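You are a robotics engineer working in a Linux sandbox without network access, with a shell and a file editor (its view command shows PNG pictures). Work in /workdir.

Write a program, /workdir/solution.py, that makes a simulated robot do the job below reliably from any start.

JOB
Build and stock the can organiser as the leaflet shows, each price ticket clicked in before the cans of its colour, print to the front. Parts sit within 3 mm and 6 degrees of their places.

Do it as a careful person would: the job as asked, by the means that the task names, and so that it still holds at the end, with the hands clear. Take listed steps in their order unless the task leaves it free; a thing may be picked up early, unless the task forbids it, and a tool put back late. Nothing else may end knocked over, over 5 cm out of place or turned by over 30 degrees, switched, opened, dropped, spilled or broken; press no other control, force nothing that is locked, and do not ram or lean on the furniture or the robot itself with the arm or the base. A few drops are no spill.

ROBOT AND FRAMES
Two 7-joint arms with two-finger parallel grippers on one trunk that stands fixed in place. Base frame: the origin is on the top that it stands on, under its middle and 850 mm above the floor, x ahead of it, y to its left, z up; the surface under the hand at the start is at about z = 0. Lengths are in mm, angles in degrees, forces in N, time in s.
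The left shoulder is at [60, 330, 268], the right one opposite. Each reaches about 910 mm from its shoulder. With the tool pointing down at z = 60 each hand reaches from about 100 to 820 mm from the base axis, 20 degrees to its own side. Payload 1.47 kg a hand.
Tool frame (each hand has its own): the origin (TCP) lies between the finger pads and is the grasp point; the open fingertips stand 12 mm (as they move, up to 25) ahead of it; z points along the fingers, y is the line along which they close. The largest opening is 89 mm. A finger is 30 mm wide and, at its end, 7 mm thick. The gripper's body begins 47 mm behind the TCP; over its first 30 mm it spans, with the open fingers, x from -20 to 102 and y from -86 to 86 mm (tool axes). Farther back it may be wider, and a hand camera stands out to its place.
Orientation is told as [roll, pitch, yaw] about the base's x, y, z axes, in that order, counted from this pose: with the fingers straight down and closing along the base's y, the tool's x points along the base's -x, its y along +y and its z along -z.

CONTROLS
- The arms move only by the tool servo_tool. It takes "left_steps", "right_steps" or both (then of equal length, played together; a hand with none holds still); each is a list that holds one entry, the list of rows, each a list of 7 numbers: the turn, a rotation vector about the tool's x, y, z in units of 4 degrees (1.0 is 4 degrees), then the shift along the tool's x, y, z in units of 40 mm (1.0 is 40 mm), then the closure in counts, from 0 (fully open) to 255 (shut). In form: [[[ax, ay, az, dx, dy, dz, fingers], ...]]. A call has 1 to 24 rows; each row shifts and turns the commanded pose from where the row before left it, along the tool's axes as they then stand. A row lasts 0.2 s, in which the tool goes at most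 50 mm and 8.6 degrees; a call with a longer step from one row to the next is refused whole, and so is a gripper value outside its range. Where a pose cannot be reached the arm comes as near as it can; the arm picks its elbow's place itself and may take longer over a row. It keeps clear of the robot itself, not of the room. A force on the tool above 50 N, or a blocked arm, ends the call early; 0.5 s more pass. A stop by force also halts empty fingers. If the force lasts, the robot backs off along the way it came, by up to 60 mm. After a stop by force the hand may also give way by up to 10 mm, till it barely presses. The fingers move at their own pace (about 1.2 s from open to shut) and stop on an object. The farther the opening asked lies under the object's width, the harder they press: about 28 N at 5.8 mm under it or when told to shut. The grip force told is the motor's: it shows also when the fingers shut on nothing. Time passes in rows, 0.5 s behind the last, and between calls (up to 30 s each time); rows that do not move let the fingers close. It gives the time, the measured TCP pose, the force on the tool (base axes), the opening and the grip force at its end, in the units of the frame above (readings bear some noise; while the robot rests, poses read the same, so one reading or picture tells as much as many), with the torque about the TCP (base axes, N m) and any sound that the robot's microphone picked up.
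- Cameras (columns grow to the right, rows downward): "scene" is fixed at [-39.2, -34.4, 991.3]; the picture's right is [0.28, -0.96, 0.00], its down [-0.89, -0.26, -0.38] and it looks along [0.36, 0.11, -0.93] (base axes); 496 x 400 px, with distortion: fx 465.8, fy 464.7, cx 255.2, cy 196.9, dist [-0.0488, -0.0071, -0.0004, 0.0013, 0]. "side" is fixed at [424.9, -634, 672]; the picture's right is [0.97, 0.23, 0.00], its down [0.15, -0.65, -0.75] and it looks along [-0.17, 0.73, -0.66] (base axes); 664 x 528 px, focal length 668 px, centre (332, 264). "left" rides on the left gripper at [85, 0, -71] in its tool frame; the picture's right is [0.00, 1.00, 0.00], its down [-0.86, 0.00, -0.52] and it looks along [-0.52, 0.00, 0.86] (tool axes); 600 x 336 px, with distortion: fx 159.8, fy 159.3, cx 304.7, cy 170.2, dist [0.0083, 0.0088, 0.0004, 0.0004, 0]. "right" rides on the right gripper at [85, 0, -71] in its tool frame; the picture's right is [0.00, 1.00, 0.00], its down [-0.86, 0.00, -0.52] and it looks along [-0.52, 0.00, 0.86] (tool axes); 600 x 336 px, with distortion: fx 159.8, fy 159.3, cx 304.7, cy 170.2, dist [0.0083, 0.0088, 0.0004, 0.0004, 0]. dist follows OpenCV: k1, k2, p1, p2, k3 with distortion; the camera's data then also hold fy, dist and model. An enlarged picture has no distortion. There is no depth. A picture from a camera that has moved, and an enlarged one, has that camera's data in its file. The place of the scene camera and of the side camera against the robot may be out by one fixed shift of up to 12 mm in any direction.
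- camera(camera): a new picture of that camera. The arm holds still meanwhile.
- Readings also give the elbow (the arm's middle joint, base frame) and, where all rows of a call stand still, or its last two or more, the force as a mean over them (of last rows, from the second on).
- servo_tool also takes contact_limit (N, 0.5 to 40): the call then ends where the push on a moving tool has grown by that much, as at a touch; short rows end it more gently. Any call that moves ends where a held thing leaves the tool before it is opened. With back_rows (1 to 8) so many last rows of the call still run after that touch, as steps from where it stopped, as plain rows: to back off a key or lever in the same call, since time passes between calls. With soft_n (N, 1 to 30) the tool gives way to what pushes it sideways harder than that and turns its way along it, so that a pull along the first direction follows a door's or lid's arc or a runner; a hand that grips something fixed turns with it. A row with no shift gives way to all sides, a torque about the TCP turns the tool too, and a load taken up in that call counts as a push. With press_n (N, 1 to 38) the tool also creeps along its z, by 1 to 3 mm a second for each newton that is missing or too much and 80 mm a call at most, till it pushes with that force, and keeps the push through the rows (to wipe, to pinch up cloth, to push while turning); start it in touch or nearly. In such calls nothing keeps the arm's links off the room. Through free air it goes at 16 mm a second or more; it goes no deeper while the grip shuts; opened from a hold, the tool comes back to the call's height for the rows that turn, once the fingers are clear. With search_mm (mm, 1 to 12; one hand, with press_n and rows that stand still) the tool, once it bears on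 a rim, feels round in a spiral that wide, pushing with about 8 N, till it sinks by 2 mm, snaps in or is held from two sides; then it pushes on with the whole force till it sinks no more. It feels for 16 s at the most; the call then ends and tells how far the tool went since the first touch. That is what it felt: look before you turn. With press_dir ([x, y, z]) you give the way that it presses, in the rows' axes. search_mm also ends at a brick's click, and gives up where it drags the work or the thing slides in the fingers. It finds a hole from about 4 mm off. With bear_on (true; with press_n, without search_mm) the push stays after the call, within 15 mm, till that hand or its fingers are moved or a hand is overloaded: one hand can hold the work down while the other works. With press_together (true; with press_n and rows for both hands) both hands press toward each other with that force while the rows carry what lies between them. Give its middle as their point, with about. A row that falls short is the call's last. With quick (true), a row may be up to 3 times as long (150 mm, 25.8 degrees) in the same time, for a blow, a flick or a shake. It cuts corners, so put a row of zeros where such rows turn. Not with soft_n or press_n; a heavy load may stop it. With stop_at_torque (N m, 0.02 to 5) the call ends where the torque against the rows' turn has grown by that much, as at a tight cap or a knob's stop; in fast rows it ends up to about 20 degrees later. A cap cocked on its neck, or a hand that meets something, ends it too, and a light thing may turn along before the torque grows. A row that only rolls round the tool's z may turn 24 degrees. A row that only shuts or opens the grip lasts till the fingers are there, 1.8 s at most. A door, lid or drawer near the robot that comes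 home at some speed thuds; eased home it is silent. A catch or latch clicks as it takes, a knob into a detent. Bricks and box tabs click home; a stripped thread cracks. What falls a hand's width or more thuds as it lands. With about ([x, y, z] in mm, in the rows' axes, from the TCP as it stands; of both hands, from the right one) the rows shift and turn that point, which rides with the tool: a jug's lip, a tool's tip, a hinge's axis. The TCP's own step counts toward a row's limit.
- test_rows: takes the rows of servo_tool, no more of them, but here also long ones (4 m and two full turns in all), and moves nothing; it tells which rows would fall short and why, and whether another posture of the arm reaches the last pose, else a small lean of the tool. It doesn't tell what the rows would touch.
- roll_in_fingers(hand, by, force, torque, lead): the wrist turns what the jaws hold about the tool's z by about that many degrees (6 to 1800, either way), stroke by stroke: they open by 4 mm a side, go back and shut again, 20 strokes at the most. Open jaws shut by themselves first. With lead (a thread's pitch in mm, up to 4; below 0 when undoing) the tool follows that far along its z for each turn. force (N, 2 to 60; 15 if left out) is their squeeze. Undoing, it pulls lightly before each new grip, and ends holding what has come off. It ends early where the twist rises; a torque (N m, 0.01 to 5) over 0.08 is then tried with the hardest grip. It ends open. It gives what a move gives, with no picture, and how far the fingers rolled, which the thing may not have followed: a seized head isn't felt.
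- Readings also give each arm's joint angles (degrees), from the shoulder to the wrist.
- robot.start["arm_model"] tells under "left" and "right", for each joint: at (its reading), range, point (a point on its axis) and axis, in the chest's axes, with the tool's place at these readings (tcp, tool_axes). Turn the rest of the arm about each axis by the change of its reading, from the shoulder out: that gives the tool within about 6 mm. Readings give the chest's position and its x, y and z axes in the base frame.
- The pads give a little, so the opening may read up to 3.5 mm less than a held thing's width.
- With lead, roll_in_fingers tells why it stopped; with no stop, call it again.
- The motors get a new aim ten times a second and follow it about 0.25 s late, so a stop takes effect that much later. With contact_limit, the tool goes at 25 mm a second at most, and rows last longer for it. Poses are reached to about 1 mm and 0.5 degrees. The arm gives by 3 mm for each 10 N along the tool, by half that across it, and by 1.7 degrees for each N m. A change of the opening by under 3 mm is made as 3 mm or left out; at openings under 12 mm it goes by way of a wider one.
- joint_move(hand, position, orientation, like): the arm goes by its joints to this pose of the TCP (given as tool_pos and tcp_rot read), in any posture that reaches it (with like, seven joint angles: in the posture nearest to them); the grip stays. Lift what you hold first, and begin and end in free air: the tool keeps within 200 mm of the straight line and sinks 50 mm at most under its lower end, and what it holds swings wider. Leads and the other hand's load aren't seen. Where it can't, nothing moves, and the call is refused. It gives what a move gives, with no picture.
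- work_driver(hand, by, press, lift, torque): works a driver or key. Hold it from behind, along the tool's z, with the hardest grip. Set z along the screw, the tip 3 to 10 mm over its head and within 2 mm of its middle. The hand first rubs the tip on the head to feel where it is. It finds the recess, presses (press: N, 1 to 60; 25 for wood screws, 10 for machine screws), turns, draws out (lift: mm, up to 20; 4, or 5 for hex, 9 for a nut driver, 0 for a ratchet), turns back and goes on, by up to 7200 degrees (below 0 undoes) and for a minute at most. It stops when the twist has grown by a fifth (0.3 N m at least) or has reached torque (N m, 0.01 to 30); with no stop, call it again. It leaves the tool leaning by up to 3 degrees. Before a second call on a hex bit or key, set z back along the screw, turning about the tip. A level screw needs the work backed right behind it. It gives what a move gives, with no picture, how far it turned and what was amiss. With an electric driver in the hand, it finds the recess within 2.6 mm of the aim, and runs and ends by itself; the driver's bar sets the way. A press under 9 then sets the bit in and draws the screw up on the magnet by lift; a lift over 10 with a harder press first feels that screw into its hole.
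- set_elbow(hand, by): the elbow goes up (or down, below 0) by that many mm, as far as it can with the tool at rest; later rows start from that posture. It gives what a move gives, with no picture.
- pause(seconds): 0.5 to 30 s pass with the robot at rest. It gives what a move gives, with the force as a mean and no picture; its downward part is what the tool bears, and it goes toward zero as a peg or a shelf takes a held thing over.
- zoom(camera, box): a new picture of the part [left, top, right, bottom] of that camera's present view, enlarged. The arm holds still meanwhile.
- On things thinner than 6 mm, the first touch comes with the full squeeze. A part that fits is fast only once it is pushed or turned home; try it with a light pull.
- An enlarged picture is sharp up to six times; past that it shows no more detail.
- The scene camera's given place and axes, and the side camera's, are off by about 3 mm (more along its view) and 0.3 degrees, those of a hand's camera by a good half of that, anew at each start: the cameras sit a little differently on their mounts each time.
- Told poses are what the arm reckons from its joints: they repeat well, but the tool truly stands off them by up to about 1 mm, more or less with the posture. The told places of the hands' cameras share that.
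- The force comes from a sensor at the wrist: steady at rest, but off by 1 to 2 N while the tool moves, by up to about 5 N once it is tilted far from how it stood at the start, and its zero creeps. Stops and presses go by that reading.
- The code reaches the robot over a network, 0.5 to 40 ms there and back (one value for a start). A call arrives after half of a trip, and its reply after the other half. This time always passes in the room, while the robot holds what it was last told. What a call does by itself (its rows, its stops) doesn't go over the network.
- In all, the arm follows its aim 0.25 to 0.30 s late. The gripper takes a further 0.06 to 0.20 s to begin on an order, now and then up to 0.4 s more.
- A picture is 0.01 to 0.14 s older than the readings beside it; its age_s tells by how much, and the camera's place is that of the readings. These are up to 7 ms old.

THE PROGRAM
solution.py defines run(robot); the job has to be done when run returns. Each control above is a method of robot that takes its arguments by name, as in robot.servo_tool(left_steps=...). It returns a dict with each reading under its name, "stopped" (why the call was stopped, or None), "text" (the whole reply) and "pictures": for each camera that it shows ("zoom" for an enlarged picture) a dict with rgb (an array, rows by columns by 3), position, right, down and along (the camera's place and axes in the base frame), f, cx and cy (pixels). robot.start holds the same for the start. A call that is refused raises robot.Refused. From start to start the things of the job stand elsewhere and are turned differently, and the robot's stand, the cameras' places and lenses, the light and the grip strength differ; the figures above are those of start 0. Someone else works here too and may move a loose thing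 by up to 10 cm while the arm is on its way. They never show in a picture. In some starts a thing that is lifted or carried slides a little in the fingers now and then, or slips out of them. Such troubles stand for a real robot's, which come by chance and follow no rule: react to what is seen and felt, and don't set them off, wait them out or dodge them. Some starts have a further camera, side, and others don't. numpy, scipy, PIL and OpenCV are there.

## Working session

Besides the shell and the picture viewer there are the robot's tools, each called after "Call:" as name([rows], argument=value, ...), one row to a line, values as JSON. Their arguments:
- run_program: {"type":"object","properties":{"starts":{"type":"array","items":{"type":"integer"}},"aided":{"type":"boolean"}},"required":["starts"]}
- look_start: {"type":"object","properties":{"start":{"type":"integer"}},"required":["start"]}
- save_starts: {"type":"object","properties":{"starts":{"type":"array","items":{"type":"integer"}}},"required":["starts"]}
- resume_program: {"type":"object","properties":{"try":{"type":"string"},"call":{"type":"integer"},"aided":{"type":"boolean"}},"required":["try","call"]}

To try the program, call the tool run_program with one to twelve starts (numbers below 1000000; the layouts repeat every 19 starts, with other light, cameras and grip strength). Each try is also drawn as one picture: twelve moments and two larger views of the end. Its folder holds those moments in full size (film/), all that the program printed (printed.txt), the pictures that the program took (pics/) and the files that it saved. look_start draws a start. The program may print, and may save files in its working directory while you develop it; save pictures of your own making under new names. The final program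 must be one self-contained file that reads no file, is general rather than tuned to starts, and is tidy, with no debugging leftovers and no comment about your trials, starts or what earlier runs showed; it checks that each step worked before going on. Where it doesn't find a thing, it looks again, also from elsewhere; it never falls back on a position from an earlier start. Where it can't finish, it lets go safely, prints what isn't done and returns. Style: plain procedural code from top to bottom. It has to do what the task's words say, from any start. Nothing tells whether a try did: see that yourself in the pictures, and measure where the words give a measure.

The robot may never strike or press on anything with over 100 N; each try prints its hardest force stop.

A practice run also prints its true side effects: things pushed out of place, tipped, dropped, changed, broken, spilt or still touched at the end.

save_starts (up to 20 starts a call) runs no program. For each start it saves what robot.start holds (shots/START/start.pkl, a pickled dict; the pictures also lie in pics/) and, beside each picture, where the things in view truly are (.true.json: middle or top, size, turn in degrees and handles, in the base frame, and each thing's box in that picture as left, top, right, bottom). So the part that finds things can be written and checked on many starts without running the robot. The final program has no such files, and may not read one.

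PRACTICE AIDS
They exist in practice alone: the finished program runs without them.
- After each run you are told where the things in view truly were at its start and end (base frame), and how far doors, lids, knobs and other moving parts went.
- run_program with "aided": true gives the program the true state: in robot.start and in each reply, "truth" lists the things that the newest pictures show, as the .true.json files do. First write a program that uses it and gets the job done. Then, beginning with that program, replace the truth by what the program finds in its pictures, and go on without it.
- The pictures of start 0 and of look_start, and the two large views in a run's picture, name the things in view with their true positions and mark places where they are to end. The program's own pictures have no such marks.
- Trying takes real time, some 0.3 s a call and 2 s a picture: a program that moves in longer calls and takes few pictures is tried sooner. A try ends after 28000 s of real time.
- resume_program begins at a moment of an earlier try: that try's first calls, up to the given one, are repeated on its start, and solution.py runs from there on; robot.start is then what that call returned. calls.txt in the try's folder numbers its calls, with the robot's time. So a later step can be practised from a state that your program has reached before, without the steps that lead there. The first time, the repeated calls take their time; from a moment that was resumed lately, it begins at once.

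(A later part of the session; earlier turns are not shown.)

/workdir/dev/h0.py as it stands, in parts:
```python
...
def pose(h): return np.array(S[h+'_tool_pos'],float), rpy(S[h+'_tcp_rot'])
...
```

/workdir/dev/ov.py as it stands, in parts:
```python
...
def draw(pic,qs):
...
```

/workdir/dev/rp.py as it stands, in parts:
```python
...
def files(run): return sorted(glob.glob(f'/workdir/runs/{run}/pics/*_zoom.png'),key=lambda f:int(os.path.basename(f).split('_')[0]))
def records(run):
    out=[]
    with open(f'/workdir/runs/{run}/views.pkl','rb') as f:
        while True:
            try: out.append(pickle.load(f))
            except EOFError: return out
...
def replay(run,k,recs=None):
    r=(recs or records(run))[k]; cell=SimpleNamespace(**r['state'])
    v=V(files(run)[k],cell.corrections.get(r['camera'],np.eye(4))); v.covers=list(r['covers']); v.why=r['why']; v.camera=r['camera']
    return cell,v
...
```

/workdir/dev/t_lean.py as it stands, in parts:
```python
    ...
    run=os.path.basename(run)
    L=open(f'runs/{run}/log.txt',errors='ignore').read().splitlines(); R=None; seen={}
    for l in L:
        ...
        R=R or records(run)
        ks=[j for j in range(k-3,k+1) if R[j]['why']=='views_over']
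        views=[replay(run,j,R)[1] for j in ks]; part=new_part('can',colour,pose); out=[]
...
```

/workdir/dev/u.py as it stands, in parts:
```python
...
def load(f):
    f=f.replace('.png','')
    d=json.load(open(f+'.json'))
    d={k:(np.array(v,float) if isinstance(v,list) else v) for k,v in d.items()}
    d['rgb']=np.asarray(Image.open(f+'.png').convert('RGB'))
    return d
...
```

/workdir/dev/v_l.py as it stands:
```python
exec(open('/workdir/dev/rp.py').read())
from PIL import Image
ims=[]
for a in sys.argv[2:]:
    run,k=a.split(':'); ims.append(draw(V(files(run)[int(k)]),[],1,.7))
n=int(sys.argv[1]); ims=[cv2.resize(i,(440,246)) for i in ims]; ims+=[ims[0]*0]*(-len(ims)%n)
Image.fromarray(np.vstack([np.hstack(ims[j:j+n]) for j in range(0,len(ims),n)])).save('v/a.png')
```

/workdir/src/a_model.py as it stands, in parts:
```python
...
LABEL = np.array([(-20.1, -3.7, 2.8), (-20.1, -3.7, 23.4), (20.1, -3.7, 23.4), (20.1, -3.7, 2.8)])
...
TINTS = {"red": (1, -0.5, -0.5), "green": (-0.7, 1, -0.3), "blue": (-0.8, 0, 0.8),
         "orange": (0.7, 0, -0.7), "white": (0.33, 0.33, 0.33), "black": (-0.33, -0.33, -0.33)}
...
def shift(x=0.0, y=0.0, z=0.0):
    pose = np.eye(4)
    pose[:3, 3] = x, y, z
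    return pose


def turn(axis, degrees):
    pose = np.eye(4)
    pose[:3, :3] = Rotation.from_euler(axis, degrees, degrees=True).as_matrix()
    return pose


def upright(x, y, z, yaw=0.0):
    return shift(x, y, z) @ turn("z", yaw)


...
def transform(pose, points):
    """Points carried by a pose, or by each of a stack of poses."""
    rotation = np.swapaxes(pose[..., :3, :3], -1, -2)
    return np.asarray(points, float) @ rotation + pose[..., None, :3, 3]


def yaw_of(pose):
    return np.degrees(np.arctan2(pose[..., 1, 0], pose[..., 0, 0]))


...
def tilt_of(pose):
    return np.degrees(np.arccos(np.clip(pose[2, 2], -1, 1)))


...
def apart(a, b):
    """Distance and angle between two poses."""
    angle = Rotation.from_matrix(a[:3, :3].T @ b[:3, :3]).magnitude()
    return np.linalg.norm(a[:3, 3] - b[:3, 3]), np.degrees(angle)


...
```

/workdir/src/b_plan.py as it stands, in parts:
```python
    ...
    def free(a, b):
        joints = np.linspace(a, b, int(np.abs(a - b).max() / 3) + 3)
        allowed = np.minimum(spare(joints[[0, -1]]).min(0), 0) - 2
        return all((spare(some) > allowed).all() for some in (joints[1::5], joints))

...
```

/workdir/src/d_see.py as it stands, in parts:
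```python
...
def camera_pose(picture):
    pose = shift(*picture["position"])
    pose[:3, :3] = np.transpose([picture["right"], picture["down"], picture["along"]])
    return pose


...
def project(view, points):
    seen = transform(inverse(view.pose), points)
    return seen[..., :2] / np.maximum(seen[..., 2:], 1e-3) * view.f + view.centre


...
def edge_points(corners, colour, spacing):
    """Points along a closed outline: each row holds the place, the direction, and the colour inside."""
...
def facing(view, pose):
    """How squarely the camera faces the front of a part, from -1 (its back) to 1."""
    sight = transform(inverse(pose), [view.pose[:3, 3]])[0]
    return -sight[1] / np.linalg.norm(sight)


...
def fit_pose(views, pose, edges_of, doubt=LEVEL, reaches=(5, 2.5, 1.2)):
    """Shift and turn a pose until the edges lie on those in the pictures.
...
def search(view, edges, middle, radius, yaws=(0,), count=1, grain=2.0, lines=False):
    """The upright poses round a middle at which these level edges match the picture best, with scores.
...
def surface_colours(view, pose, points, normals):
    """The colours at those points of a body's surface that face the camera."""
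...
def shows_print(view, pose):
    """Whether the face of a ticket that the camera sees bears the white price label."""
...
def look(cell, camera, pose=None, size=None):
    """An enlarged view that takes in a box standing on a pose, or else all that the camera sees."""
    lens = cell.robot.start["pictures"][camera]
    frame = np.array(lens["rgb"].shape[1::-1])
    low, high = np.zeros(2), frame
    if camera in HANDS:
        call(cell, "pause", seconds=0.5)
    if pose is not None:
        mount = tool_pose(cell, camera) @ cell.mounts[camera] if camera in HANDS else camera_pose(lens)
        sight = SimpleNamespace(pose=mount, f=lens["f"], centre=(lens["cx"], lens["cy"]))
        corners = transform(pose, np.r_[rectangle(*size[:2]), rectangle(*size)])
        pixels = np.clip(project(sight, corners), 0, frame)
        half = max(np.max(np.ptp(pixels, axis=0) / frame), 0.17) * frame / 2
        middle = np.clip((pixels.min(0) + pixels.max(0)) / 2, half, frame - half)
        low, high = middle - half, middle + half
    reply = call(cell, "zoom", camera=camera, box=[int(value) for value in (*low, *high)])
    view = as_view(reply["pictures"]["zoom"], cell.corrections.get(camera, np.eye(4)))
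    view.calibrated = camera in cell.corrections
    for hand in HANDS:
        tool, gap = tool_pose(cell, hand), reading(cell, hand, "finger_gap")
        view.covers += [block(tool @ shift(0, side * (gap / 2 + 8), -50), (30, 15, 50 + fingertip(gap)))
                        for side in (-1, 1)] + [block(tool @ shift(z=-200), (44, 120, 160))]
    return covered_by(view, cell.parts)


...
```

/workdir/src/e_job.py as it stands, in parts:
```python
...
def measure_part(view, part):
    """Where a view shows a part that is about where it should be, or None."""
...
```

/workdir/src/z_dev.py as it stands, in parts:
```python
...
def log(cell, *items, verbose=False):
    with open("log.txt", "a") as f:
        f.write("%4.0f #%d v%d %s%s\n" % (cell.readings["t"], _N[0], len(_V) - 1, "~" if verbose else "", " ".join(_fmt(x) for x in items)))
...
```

View /workdir/v/a.png

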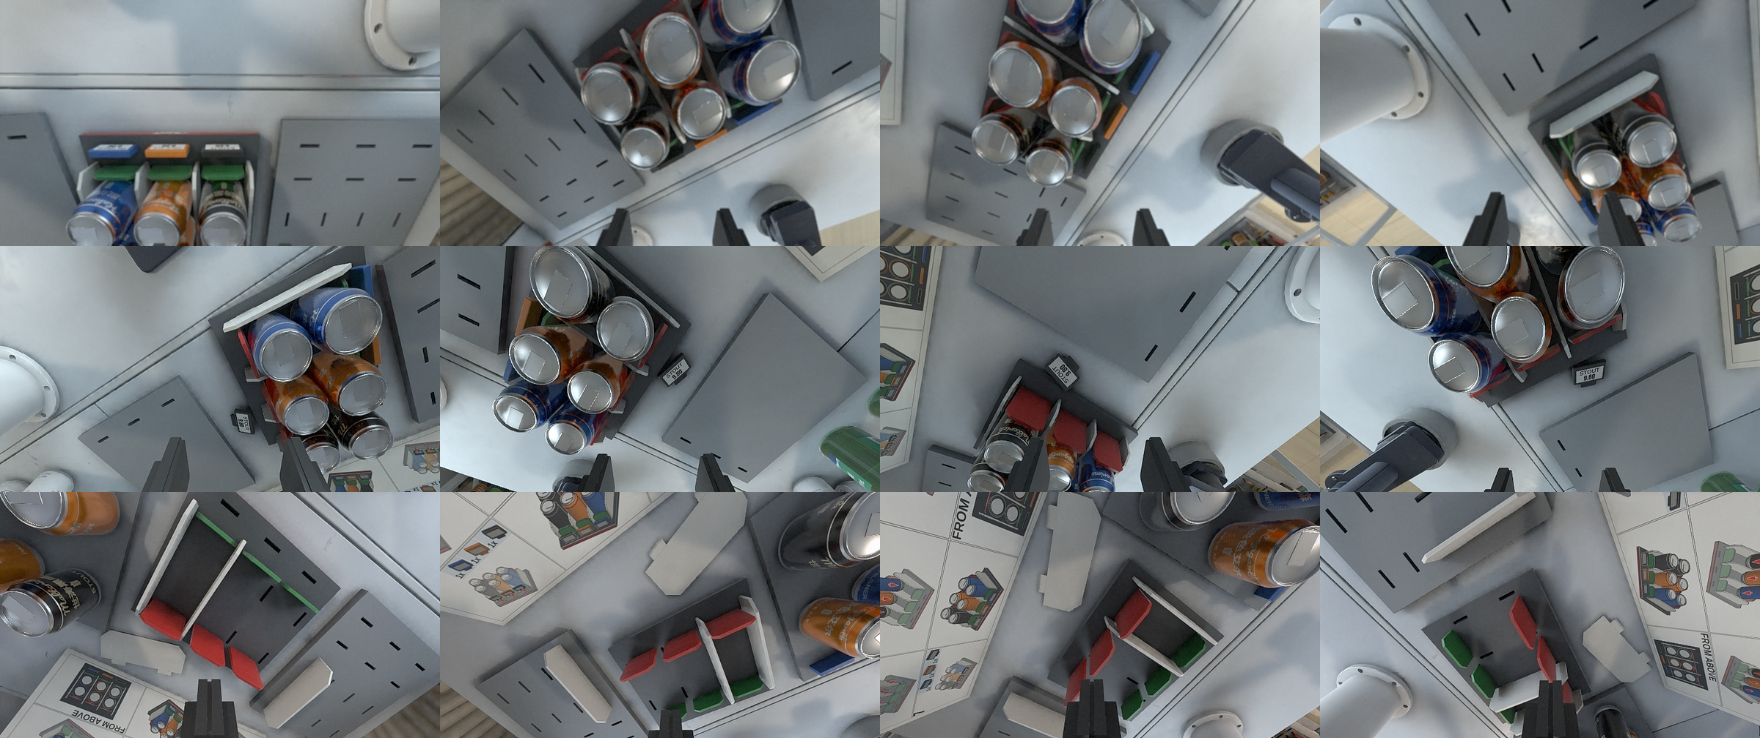

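```bash
cd /workdir && export OMP_NUM_THREADS=1 OPENBLAS_NUM_THREADS=1 && awk '$1>=615 && $1<885' runs/042_start381/log.txt | grep -av "~  grip\|~  reached\|load $" | sed 's/{.press_n.: 12, .search_mm.: 4}/S/' | cut -c1-150 | head -64; awk '$1>=232 && $1<312' runs/042_start389/log.txt | cut -c1-150; python3 dev/v_l.py 4 042_start381:72 042_start381:82 042_start381:83 042_start381:84 042_start381:85 042_start381:89 042_start381:90 042_start381:77 >/dev/null
```

```text
 620 #436 v72   seen <192.7 -274.5 16.0|-89.6> 1.0 (1.2 0.76) 0.66 
 634 #444 v72   down 9.9 0 (-0.10 0.60 1.2) ()
 636 #446 v72   caught False (7.5 0.20 0.70) (-0.40 0.50 0.30)
 655 #448 v72    pressed S (191.1 -130.8 58.5) (-0.20 -0.90 10.5) ()
 660 #452 v72   caught False (7.4 -0.90 0.50) (-2.3 1.1 0.90)
 666 #456 v72   down 9.6 5 (-0.60 0.10 0.80) ()
 668 #458 v72   caught False (6.6 -0.40 0.10) (-0.40 0.40 0.10)
 687 #460 v72    pressed S (192.7 -137.8 67.2) (1.3 1.9 7.8) ()
 691 #464 v72   caught False (6.8 -0.40 0.00) (-0.60 0.30 0.10)
 697 #468 v72   down 8.4 -5 (-0.80 0.60 0.90) ()
 700 #470 v72   caught False (7.0 -0.30 -0.20) (-0.80 0.10 0.20)
 719 #472 v72    pressed S (187.2 -121.6 64.7) (-1.4 -3.8 8.6) ()
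 724 #476 v72   caught False (7.7 -0.40 0.60) (-0.70 -0.20 0.20)
 730 #480 v72   down 5.8 10 (-0.80 0.70 1.1) ()
 731 #481 v72    pressed {'press_n': 10} (192.5 -140.5 64.5) (-0.80 5.5 11.3) ()
 732 #482 v72 ~  let go (-1.5 4.5 9.7)
 735 #484 v72 17 ticket orange left lean 10 cost 12.6  None
 740 #488 v73   seen None 0.25 False False 
 740 #488 v73 LOST ticket orange <193.6 -130.2 16.0|-89.6> None ()
 751 #495 v74   carrier (2.7 0.76) 0.62
 766 #507 v78 spotted ticket orange <186.0 -140.4 20.0|89.8> 0.78 tilt 82.2  (0.78 0.77 0.77 0.77 0.76 0.76 0.75 0.75 0.74 0.73 0.73 0.72 0.33 0.32 0.
 766 #507 v78 17 ticket orange left lean (fallen 7.8 1 40.0 7.3 40) cost 42.6  None
 790 #515 v79   seen <185.9 -140.7 19.9|89.9> 0.81 (0.38 0.13) 82.3 
 794 #517 v79   reached 0.92 (-0.60 0.70 1.1)
 801 #523 v80   in hand (1.6 1.5) 0.41 was  now  82.2 82.6 (0.41 0.28 0.37 0.18 0.31 0.16 0.24 0.14 0.12 0.16 -0.10 0.09 0.14)
 801 #523 v80 NO DELIVERY None
 801 #523 v80   hand-over options 68 (10.0 11.3 11.8)
 801 #523 v80   meeting 0.55 <405.5 40.5 376.3|1.3> (10.5 -24.2 7.9 110.8 32.6 79.4 16.0) (20.5 -25.8 -4.7 127.0 57.8 68.9 84.9)
 820 #533 v80   taker (-0.70 0.30 -0.03) 
 825 #537 v80 HANDED OVER True
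 831 #541 v81   in hand (1.9 9.8) 0.58 was  now  57.9 67.7 (0.58 0.47 0.39 0.46 0.18 0.19 0.20 0.12 0.25 0.46 0.21 0.43 0.21)
 831 #541 v81 NO DELIVERY <191.5 -132.7 16.0|-88.8>
 834 #543 v82   in hand (0.91 0.48) 0.56 was  now  67.7 68.1 (0.56 0.46 0.47 0.20 0.48 0.17 0.19 0.50 0.21 0.52 0.31 0.15 0.28)
 844 #547 v82   down -1.6 0 (-0.10 -0.30 1.3) ()
 844 #547 v82 ~  let go (-0.10 -0.30 1.3)
 847 #549 v82 17 ticket orange right lean 0 cost 11.7  None
 851 #553 v83   seen <189.9 -133.2 16.0|-88.4> 0.56 (1.7 0.58) 0.42 
 851 #553 v83 PRINT FLIPPED
 851 #553 v83 17 ticket orange right lean 10 cost 15.7  None
 854 #556 v84   seen <190.1 -133.3 16.0|91.6> 1.0 (0.22 0.33) 0.09 
 854 #556 v84 PRINT FLIPPED
 854 #556 v84 17 ticket orange right lean 0 cost 12.0  None
 857 #559 v85   seen <190.3 -133.4 16.0|-88.4> 0.56 (0.21 0.31) 0.39 
 857 #559 v85 PRINT FLIPPED
 857 #559 v85 17 ticket orange right lean 10 cost 15.8  None
 861 #562 v86   seen <190.2 -133.3 16.0|91.6> 1.0 (0.15 0.23) 0.16 
 861 #562 v86 PRINT FLIPPED
 861 #562 v86 17 ticket orange right lean 0 cost 12.0  None
 863 #565 v87   seen <190.1 -133.0 16.0|-88.4> 0.56 (0.28 0.29) 0.45 
 863 #565 v87 PRINT FLIPPED
 863 #565 v87 17 ticket orange right lean 10 cost 15.6  None
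 867 #568 v88   seen <190.1 -133.4 16.0|91.6> 1.0 (0.38 0.34) 0.11 
 867 #568 v88 PRINT FLIPPED
 867 #568 v88 17 ticket orange right lean 0 cost 12.1  None
 870 #571 v89   seen <190.0 -133.3 16.0|-88.5> 0.57 (0.14 0.39) 0.49 
 870 #571 v89 PRINT FLIPPED
 870 #571 v89 17 ticket orange right lean 10 cost 15.7  None
 873 #574 v90   seen <190.0 -133.3 16.0|91.6> 1.0 (0.12 0.37) 0.12 
 250 #164 v33 ~  carrier (0.59 0.17) 1.0
 250 #164 v33   seen <186.2 346.4 16.1|-95.5> 0.93 (0.60 1.3) 1.3 
 254 #166 v33 ~  reached 0.16 (-0.90 0.50 0.70)
 256 #167 v33 ~  grip 51.8 (-1.0 0.30 1.0)
 257 #168 v33 ~  grip 51.8 (-1.0 0.40 0.90)
 258 #169 v33 NO DELIVERY None
 258 #169 v33   hand-over options 35 (67.0 67.0 72.0)
 258 #169 v33   meeting 0.79 <383.7 32.9 407.0|1.2> (0.10 -22.8 -7.2 141.2 80.5 94.9 18.4) (8.2 -17.2 -5.5 133.8 79.7 91.4 -69.3)
 276 #178 v33   taker (-0.10 0.50 0.91) 
 278 #179 v33 ~  grip 4.0 (0.80 -0.90 -0.40)
 278 #179 v33 ~  grip 4.0 (0.80 -0.90 -0.40)
 280 #181 v33 HANDED OVER True
 284 #183 v33 NO DELIVERY None
 284 #183 v33   hand-over options 80 (2.7 2.7 5.7)
 284 #183 v33   meeting 0.82 <410.0 24.6 425.2|-178.2> (0.36 -11.0 -6.9 139.7 90.9 103.0 115.7) (11.4 -27.9 -6.0 137.3 80.8 77.0 -44.6)
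 298 #190 v33   taker (0.01 -0.02 0.12) 
 299 #191 v33 ~  grip 4.0 (1.5 3.5 -0.90)
 299 #191 v33 ~  grip 4.0 (1.5 3.5 -0.90)
 302 #193 v33 HANDED OVER True
```

View /workdir/v/a.png

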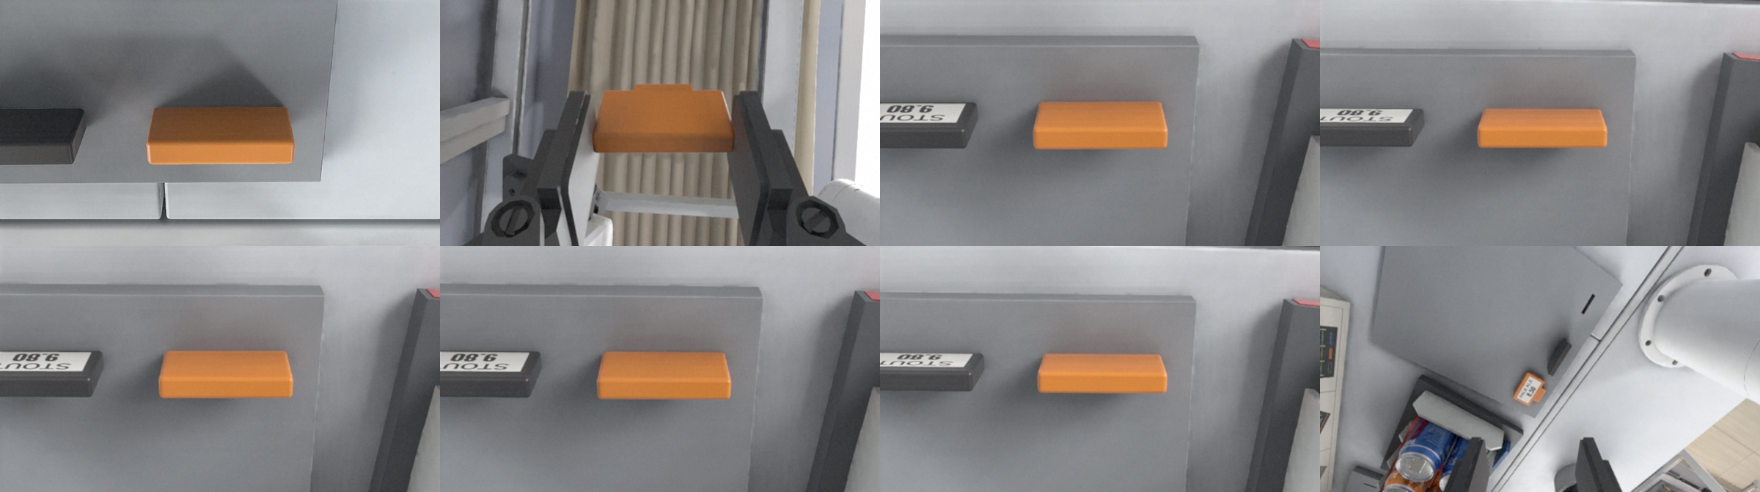

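```bash
cd /workdir && export OMP_NUM_THREADS=1 OPENBLAS_NUM_THREADS=1 && grep -aE "confirm ticket|1[67] ticket|v(69|70|71|72)   seen" runs/042_start381/log.txt | cut -c1-130 | head -12; grep -aE " [345] low stop| slide " runs/042_start389/log.txt | cut -c1-150; cat > dev/t_print.py <<'E'
from dev.rp import *
import re
QUIET[0]=True
rows=[]
for run in sys.argv[1:]:
    run=os.path.basename(run)
    try: R=records(run)
    except Exception: continue
    for l in open(f'runs/{run}/log.txt',errors='ignore'):
        m=re.search(r' v(\d+)   seen <(\S+) (\S+) ([^|]+)\|([^>]+)>',l)
        if not m: continue
        k=int(m.group(1)); pose=upright(*map(float,m.group(2,3,4,5)))
        parts=R[k]['state']['parts']; part=min(parts,key=lambda p:apart(p.pose,pose)[0])
        if part.kind!='ticket': continue
        cell,v=replay(run,k,R); pose=measure_part(v,part)
        if pose is None: continue
        f=facing(v,pose); side=-np.sign(f)
        points = np.array([(x, 4 * side, z) for x in range(-18, 19, 1) for z in range(6, 22, 1)])
        face = surface_colours(v, pose, points, np.tile((0, side, 0), (len(points), 1)))
        sp=shows_print(v,pose)
        if sp is None: continue
        tow=pose if f>0 else pose@turn('z',180)
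        sh=fit_pose([v],tow,lambda *_: edge_points(LABEL,'white',3),(0.5,0.5,0,0,0,0),(1.2,))[1]
        g=face.min(1); rows.append((run,k,part.colour,round(f,2),bool(sp),round(v.note[0]/v.note[1],2),round(np.percentile(g,85)/np.percentile(g,8),2),round(sh,2)))
pickle.dump(rows,open('/tmp/print.pkl','wb'))
for name,sel in (('front',[r for r in rows if r[3]>0]),('back',[r for r in rows if r[3]<0])):
    print(name,len(sel))
    for i in (5,6,7):
        s=sorted(sel,key=lambda r:r[i]*(1 if name=='front' else -1))
        print('  ',i,[(r[0][9:],r[2][:3],float(r[3]),round(float(r[i]),2)) for r in s[:8]])
E
python3 dev/t_print.py runs/038_* runs/039_* runs/04[0-2]_*
```

```text
  37 #41 v14   confirm ticket blue <193.1 -130.1 16.0|-89.6> 0.62 blue None
  39 #43 v15   confirm ticket orange <193.9 -274.8 16.0|-90.0> 0.71 orange None
  40 #45 v16   confirm ticket black <193.6 -204.3 16.0|-90.1> 0.65 black None
 578 #408 v68 16 ticket blue right lean 0 cost 5.9  None
 583 #413 v69   seen <193.6 -130.2 16.0|-89.6> 1.0 (0.45 0.31) 0.31 
 603 #427 v71   seen <182.0 -12.4 18.0|-94.4> 1.0 (0.38 0.40) 0.34 
 603 #427 v71 17 ticket orange left lean -10 cost 16.3  <193.6 -130.2 16.0|-89.6>
 620 #436 v72   seen <192.7 -274.5 16.0|-89.6> 1.0 (1.2 0.76) 0.66 
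 735 #484 v72 17 ticket orange left lean 10 cost 12.6  None
 766 #507 v78 17 ticket orange left lean (fallen 7.8 1 40.0 7.3 40) cost 42.6  None
 847 #549 v82 17 ticket orange right lean 0 cost 11.7  None
 851 #553 v83 17 ticket orange right lean 10 cost 15.7  None
 143 #117 v26    slide 0 inf
 143 #117 v26    slide 25 inf
 143 #117 v26    slide -25 inf
 143 #117 v26    slide 45 inf
 143 #117 v26    slide -45 inf
 143 #117 v26    slide 70 inf
 143 #117 v26    slide 100 inf
 143 #117 v26    slide 130 inf
 143 #117 v26 3 low stop green right lean 30 cost 25.8  None
 188 #139 v29 4 low stop green right lean 15 cost 19.5  None
 219 #159 v32    slide 0 inf
 219 #159 v32    slide 25 inf
 219 #159 v32    slide -25 inf
 219 #159 v32    slide 45 inf
 219 #159 v32    slide -45 inf
 219 #159 v32    slide 70 inf
 219 #159 v32    slide 100 inf
 219 #159 v32    slide 130 inf
 219 #159 v32 5 low stop green right lean (fallen 15.0 0 52 20.9 21) cost 49.7  None
 435 #289 v47    slide 0 19.4
front 181
   5 [('381', 'ora', 0.33, 1.24), ('381', 'ora', 0.33, 1.25), ('381', 'ora', 0.33, 1.27), ('381', 'ora', 0.33, 1.28), ('108', 'blu', 0.34, 3.13), ('211', 'blu', 0.33, 3.19), ('322', 'bla', 0.32, 3.48), ('382', 'blu', 0.32, 3.52)]
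   6 [('381', 'ora', 0.33, 1.07), ('381', 'ora', 0.33, 1.08), ('381', 'ora', 0.33, 1.08), ('381', 'ora', 0.33, 1.08), ('314', 'ora', 0.29, 1.77), ('314', 'bla', 0.28, 1.97), ('312', 'bla', 0.28, 2.2), ('312', 'ora', 0.29, 2.25)]
   7 [('210', 'bla', 0.32, 0.0), ('381', 'ora', 0.33, 0.34), ('381', 'ora', 0.33, 0.34), ('381', 'ora', 0.33, 0.34), ('381', 'ora', 0.33, 0.34), ('309', 'ora', 0.32, 0.95), ('311', 'ora', 0.33, 0.95), ('100', 'ora', 0.31, 0.95)]
back 27
   5 [('381', 'ora', -0.24, 1.58), ('381', 'ora', -0.24, 1.56), ('381', 'ora', -0.25, 1.51), ('381', 'ora', -0.25, 1.49), ('211', 'ora', -0.24, 0.92), ('380', 'ora', -0.24, 0.89), ('304', 'ora', -0.24, 0.87), ('305', 'ora', -0.24, 0.86)]
   6 [('383', 'bla', -0.31, 2.16), ('382', 'ora', -0.24, 1.92), ('304', 'ora', -0.35, 1.84), ('306', 'ora', -0.41, 1.8), ('380', 'ora', -0.24, 1.73), ('322', 'ora', -0.41, 1.72), ('380', 'ora', -0.24, 1.63), ('304', 'ora', -0.24, 1.57)]
   7 [('382', 'ora', -0.24, 0.71), ('381', 'ora', -0.26, 0.47), ('383', 'bla', -0.27, 0.47), ('304', 'ora', -0.24, 0.42), ('380', 'ora', -0.24, 0.39), ('383', 'bla', -0.31, 0.37), ('305', 'ora', -0.24, 0.34), ('304', 'ora', -0.35, 0.34)]
```

```bash
cd /workdir && export OMP_NUM_THREADS=1 OPENBLAS_NUM_THREADS=1 && cat > dev/leaf3.py <<'E'
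from dev.rp import *
QUIET[0]=True
TINTS['a']=(1.3,0.2,-1.1); TINTS['b']=(1.5,0.6,-1.9); TINTS['c']=(2,0.5,-2.5)
sheet=np.array([(0,210,0),(148.5,210,257.2),(148.5,-210,257.2),(0,-210,0)],float)
tiles=[]
for run in sorted(glob.glob('runs/04[012]_*'))+sorted(glob.glob('runs/038_*')):
    run=run[5:]
    try: R=records(run)
    except Exception: continue
    a=R[-1]['state']['anchor']; cands=[]
    P=edge_points(sheet,'white',10)[:,:3]+a+(165,-265,0)
    F=files(run)
    for k,r in enumerate(R):
        if r['why']=='views_over' and r['camera'] in r['state']['corrections']:
            d=json.load(open(F[k][:-3]+'json')); v=SimpleNamespace(pose=camera_pose(d),f=d['f'],centre=np.array([d['cx'],d['cy']]))
            uv=project(v,P); cands.append((((uv>0)&(uv<(600,336))).all(1).mean(),k))
    cands.sort(reverse=True)
    if not cands or cands[0][0]<0.3: continue
    views=[replay(run,k,R)[1] for _,k in cands[:2]]; out=[]
    for t in ('white','a','b','c'):
        e=edge_points(sheet,t,8)
        fits=[fit_pose(views,shift(*(a+(x,y,0))),lambda *_:e,(30,30,0,0,0,4),(20,10,4,2)) for x in (155,180) for y in range(-220,-341,-40)]
        pose,sh=max(fits,key=lambda f:f[1]); out.append('%s %4.0f %4.0f %4.1f %.2f'%(t,*(pose[:2,3]-a[:2]),yaw_of(pose),sh))
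        if t=='b': keep=pose; free=fit_pose(views,pose,lambda *_:e,(30,30,10,0,3,4),(6,4,2))
    print(run[4:],int(run.split('start')[1])%19,'%.2f'%cands[0][0],' | '.join(out),(free[0][:3,3]-a).round(),'%.1f %.2f'%(tilt_of(free[0]),free[1]))
    tiles.append(cv2.resize(draw(views[0],[(transform(keep,e[:,:3]),(255,0,0))]),(450,252)))
from PIL import Image
Image.fromarray(np.vstack([np.hstack(tiles[i:i+4]) for i in range(0,len(tiles)//4*4,4)][:3])).save('v/a.png')
E
python3 dev/leaf3.py
```

```text
start100 5 0.55 white  175 -264  3.3 0.73 | a  176 -263  3.8 0.75 | b  175 -264  3.3 0.78 | c  175 -261  3.4 0.71 [ 174. -266.    4.] 0.4 0.96
start101 6 0.51 white  177 -241 -1.0 0.79 | a  177 -241 -0.9 0.77 | b  177 -241 -0.9 0.78 | c  177 -241 -0.9 0.77 [ 177. -241.    2.] 0.3 0.90
start102 7 0.54 white  162 -319  2.1 0.80 | a  161 -319  2.1 0.80 | b  161 -319  2.1 0.80 | c  161 -319  2.1 0.78 [ 158. -317.    5.] 0.5 0.99
start103 8 0.73 white  187 -264 -0.9 0.50 | a  187 -264 -0.9 0.51 | b  187 -264 -0.9 0.53 | c  187 -264 -1.0 0.56 [ 187. -263.    2.] 0.5 0.58
start105 10 0.73 white  185 -261  1.0 0.39 | a  185 -268  1.0 0.34 | b  177 -270  0.9 0.70 | c  177 -270  0.8 0.72 [ 178. -270.    1.] 0.8 0.73
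start106 11 0.54 white  173 -252 -1.9 0.64 | a  172 -252 -1.6 0.49 | b  173 -252 -1.9 0.65 | c  173 -252 -1.9 0.66 [ 172. -254.    6.] 0.2 1.00
start209 0 0.46 white  188 -265 -0.0 0.66 | a  187 -276 -0.0 0.64 | b  187 -276 -0.0 0.66 | c  187 -276 -0.0 0.64 [ 186. -278.    4.] 0.3 0.97
start210 1 0.47 white  165 -215  0.8 0.60 | a  165 -215  0.8 0.61 | b  165 -215  0.7 0.61 | c  165 -215  0.7 0.62 [ 163. -218.    6.] 0.1 0.86
start211 2 0.56 white  168 -252  0.2 0.86 | a  168 -251  0.2 0.84 | b  168 -251  0.3 0.84 | c  168 -252  0.3 0.65 [ 167. -253.    8.] 0.3 0.98
start212 3 0.46 white  191 -226  0.8 0.95 | a  191 -226  0.8 0.95 | b  191 -226  0.8 0.95 | c  191 -226  0.8 0.95 [ 190. -226.    1.] 0.3 0.95
start213 4 0.52 white  151 -229 -1.5 0.57 | a  151 -229 -1.5 0.56 | b  151 -229 -1.5 0.58 | c  151 -229 -1.5 0.67 [ 151. -230.    6.] 0.2 1.00
start102 7 0.55 white  175 -315  2.8 0.42 | a  175 -315  2.8 0.42 | b  175 -316  3.6 0.42 | c  175 -316  2.9 0.40 [ 174. -316.    7.] 0.0 0.93
start106 11 0.56 white  210 -250  0.0 0.76 | a  210 -250  0.0 0.76 | b  210 -250  0.0 0.76 | c  210 -250  0.0 0.76 [ 208. -251.    5.] 0.3 0.95
start107 12 0.54 white  186 -257  1.5 0.86 | a  186 -257  1.5 0.86 | b  186 -257  1.5 0.85 | c  186 -258  1.5 0.71 [ 186. -258.    6.] 0.1 0.94
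start108 13 0.48 white  174 -257  3.8 0.73 | a  173 -257  3.8 0.75 | b  173 -257  3.8 0.76 | c  173 -257  3.8 0.77 [ 173. -259.    3.] 1.2 0.97
start109 14 0.51 white  173 -258  3.1 0.59 | a  173 -258  3.1 0.59 | b  173 -258  3.1 0.59 | c  173 -258  3.1 0.59 [ 171. -260.    4.] 0.5 0.70
start110 15 0.54 white  173 -304 -0.4 0.67 | a  172 -315  0.0 0.64 | b  172 -315  0.0 0.65 | c  172 -315 -0.0 0.64 [ 172. -315.    6.] 0.1 0.82
start111 16 0.61 white  174 -299 -1.3 0.65 | a  174 -299 -1.3 0.65 | b  174 -299 -1.2 0.64 | c  174 -300 -1.4 0.66 [ 173. -299.    5.] 0.1 1.00
start112 17 0.49 white  173 -252  0.1 0.61 | a  173 -252  0.1 0.60 | b  171 -252  0.8 0.68 | c  171 -252  0.8 0.60 [ 177. -251.  -10.] 1.2 0.75
start113 18 0.49 white  165 -265  1.7 0.84 | a  165 -265  1.7 0.84 | b  165 -265  1.8 0.87 | c  164 -264  1.8 0.87 [ 162. -265.    4.] 0.1 0.99
start114 0 0.45 white  192 -283 -0.5 0.69 | a  192 -283 -0.5 0.68 | b  192 -283 -0.5 0.67 | c  192 -283 -0.5 0.70 [ 191. -284.    4.] 0.6 0.96
start122 8 0.49 white  182 -262 -2.1 0.97 | a  182 -262 -2.1 0.97 | b  182 -262 -2.1 0.97 | c  182 -263 -2.2 0.97 [ 182. -266.    5.] 0.4 1.00
start123 9 0.43 white  184 -266 -2.7 0.83 | a  183 -266 -2.6 0.80 | b  183 -266 -2.6 0.78 | c  182 -266 -2.7 0.74 [ 178. -269.    6.] 0.6 0.92
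start380 0 0.35 white  188 -283 -0.5 0.80 | a  188 -284 -0.5 0.82 | b  188 -284 -0.5 0.89 | c  187 -284 -0.4 0.93 [ 184. -283.    5.] 0.4 0.96
start381 1 0.49 white  162 -221  0.9 0.87 | a  162 -221  0.9 0.87 | b  162 -221  0.9 0.87 | c  162 -221  0.9 0.87 [ 160. -220.    3.] 0.3 0.99
start382 2 0.39 white  171 -238  0.4 0.96 | a  171 -238  0.4 0.97 | b  171 -248  0.4 0.97 | c  171 -248  0.4 0.95 [ 170. -249.    2.] 0.0 0.98
start383 3 0.46 white  189 -226  1.3 0.82 | a  189 -226  1.2 0.69 | b  188 -226  1.2 0.61 | c  187 -226  1.1 0.52 [ 185. -229.    5.] 0.3 0.75
start384 4 0.47 white  158 -225 -1.4 0.90 | a  157 -225 -1.4 0.91 | b  157 -225 -1.4 0.90 | c  157 -225 -1.4 0.81 [ 154. -228.    5.] 0.0 0.99
start386 6 0.47 white  180 -237 -1.1 0.66 | a  180 -237 -1.1 0.68 | b  180 -237 -1.1 0.68 | c  180 -237 -1.1 0.69 [ 176. -235.    7.] 0.1 1.00
start387 7 0.38 white  164 -313  2.4 0.91 | a  164 -319  2.3 0.91 | b  164 -319  2.3 0.91 | c  164 -319  2.3 0.91 [ 160. -315.    5.] 0.3 1.00
start388 8 0.47 white  184 -265 -2.3 0.84 | a  184 -265 -2.3 0.84 | b  184 -265 -2.3 0.84 | c  184 -265 -2.3 0.84 [ 181. -267.    5.] 0.1 1.00
start389 9 0.43 white  179 -272 -2.6 1.00 | a  179 -272 -2.6 1.00 | b  179 -272 -2.6 1.00 | c  178 -272 -2.5 0.96 [ 179. -272.   -0.] 0.3 1.00
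start390 10 0.46 white  182 -267  1.0 0.97 | a  182 -267  1.0 0.97 | b  182 -267  1.0 0.97 | c  182 -267  1.0 0.90 [ 182. -267.    0.] 0.1 0.96
start391 11 0.35 white  175 -257 -1.5 0.92 | a  175 -257 -1.5 0.93 | b  175 -257 -1.5 0.93 | c  174 -257 -1.5 0.92 [ 171. -254.    5.] 0.6 1.00
start304 0 0.73 white  189 -294  0.0 0.62 | a  189 -301 -0.0 0.49 | b  189 -301 -0.0 0.49 | c  189 -283 -0.0 0.70 [ 190. -301.   -1.] 0.7 0.53
start305 1 0.43 white  164 -225  0.7 0.90 | a  164 -225  0.7 0.93 | b  164 -225  0.7 0.93 | c  163 -225  0.7 0.93 [ 159. -223.    5.] 0.2 0.99
start306 2 0.41 white  171 -248  0.4 0.83 | a  171 -247  0.4 0.84 | b  170 -243  0.3 0.84 | c  170 -243  0.3 0.73 [ 167. -245.    4.] 0.3 0.99
start307 3 0.46 white  189 -229  1.2 0.83 | a  189 -234  1.1 0.87 | b  189 -234  1.1 0.87 | c  189 -234  1.1 0.87 [ 186. -232.    4.] 0.1 1.00
start308 4 0.46 white  161 -227 -1.5 0.82 | a  160 -232 -1.5 0.85 | b  160 -232 -1.5 0.85 | c  160 -232 -1.5 0.84 [ 157. -230.    5.] 0.1 1.00
start310 6 0.42 white  177 -234 -1.1 1.00 | a  177 -234 -1.1 1.00 | b  177 -234 -1.1 1.00 | c  176 -235 -1.1 0.99 [ 168. -240.   11.] 0.2 0.97
start311 7 0.65 white  152 -319  2.2 0.61 | a  152 -319  2.3 0.63 | b  152 -319  2.3 0.60 | c  151 -319  2.4 0.59 [ 153. -319.    0.] 0.5 0.78
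start312 8 0.46 white  183 -262 -2.1 0.82 | a  182 -262 -2.1 0.82 | b  182 -261 -2.2 0.83 | c  182 -261 -2.2 0.83 [ 180. -263.    4.] 0.1 0.99
start313 9 0.43 white  184 -263 -2.6 0.96 | a  184 -273 -2.7 0.85 | b  184 -273 -3.0 0.73 | c  182 -272 -2.7 0.83 [ 205. -287.  -26.] 0.0 0.96
start314 10 0.46 white  181 -264  1.1 0.85 | a  181 -264  1.1 0.85 | b  180 -264  1.0 0.85 | c  180 -264  1.0 0.86 [ 177. -267.    5.] 0.3 1.00
start322 18 0.37 white  166 -264  1.9 0.99 | a  165 -264  1.9 0.99 | b  165 -264  1.9 0.99 | c  165 -264  1.9 0.98 [ 166. -264.   -1.] 0.3 1.00
```

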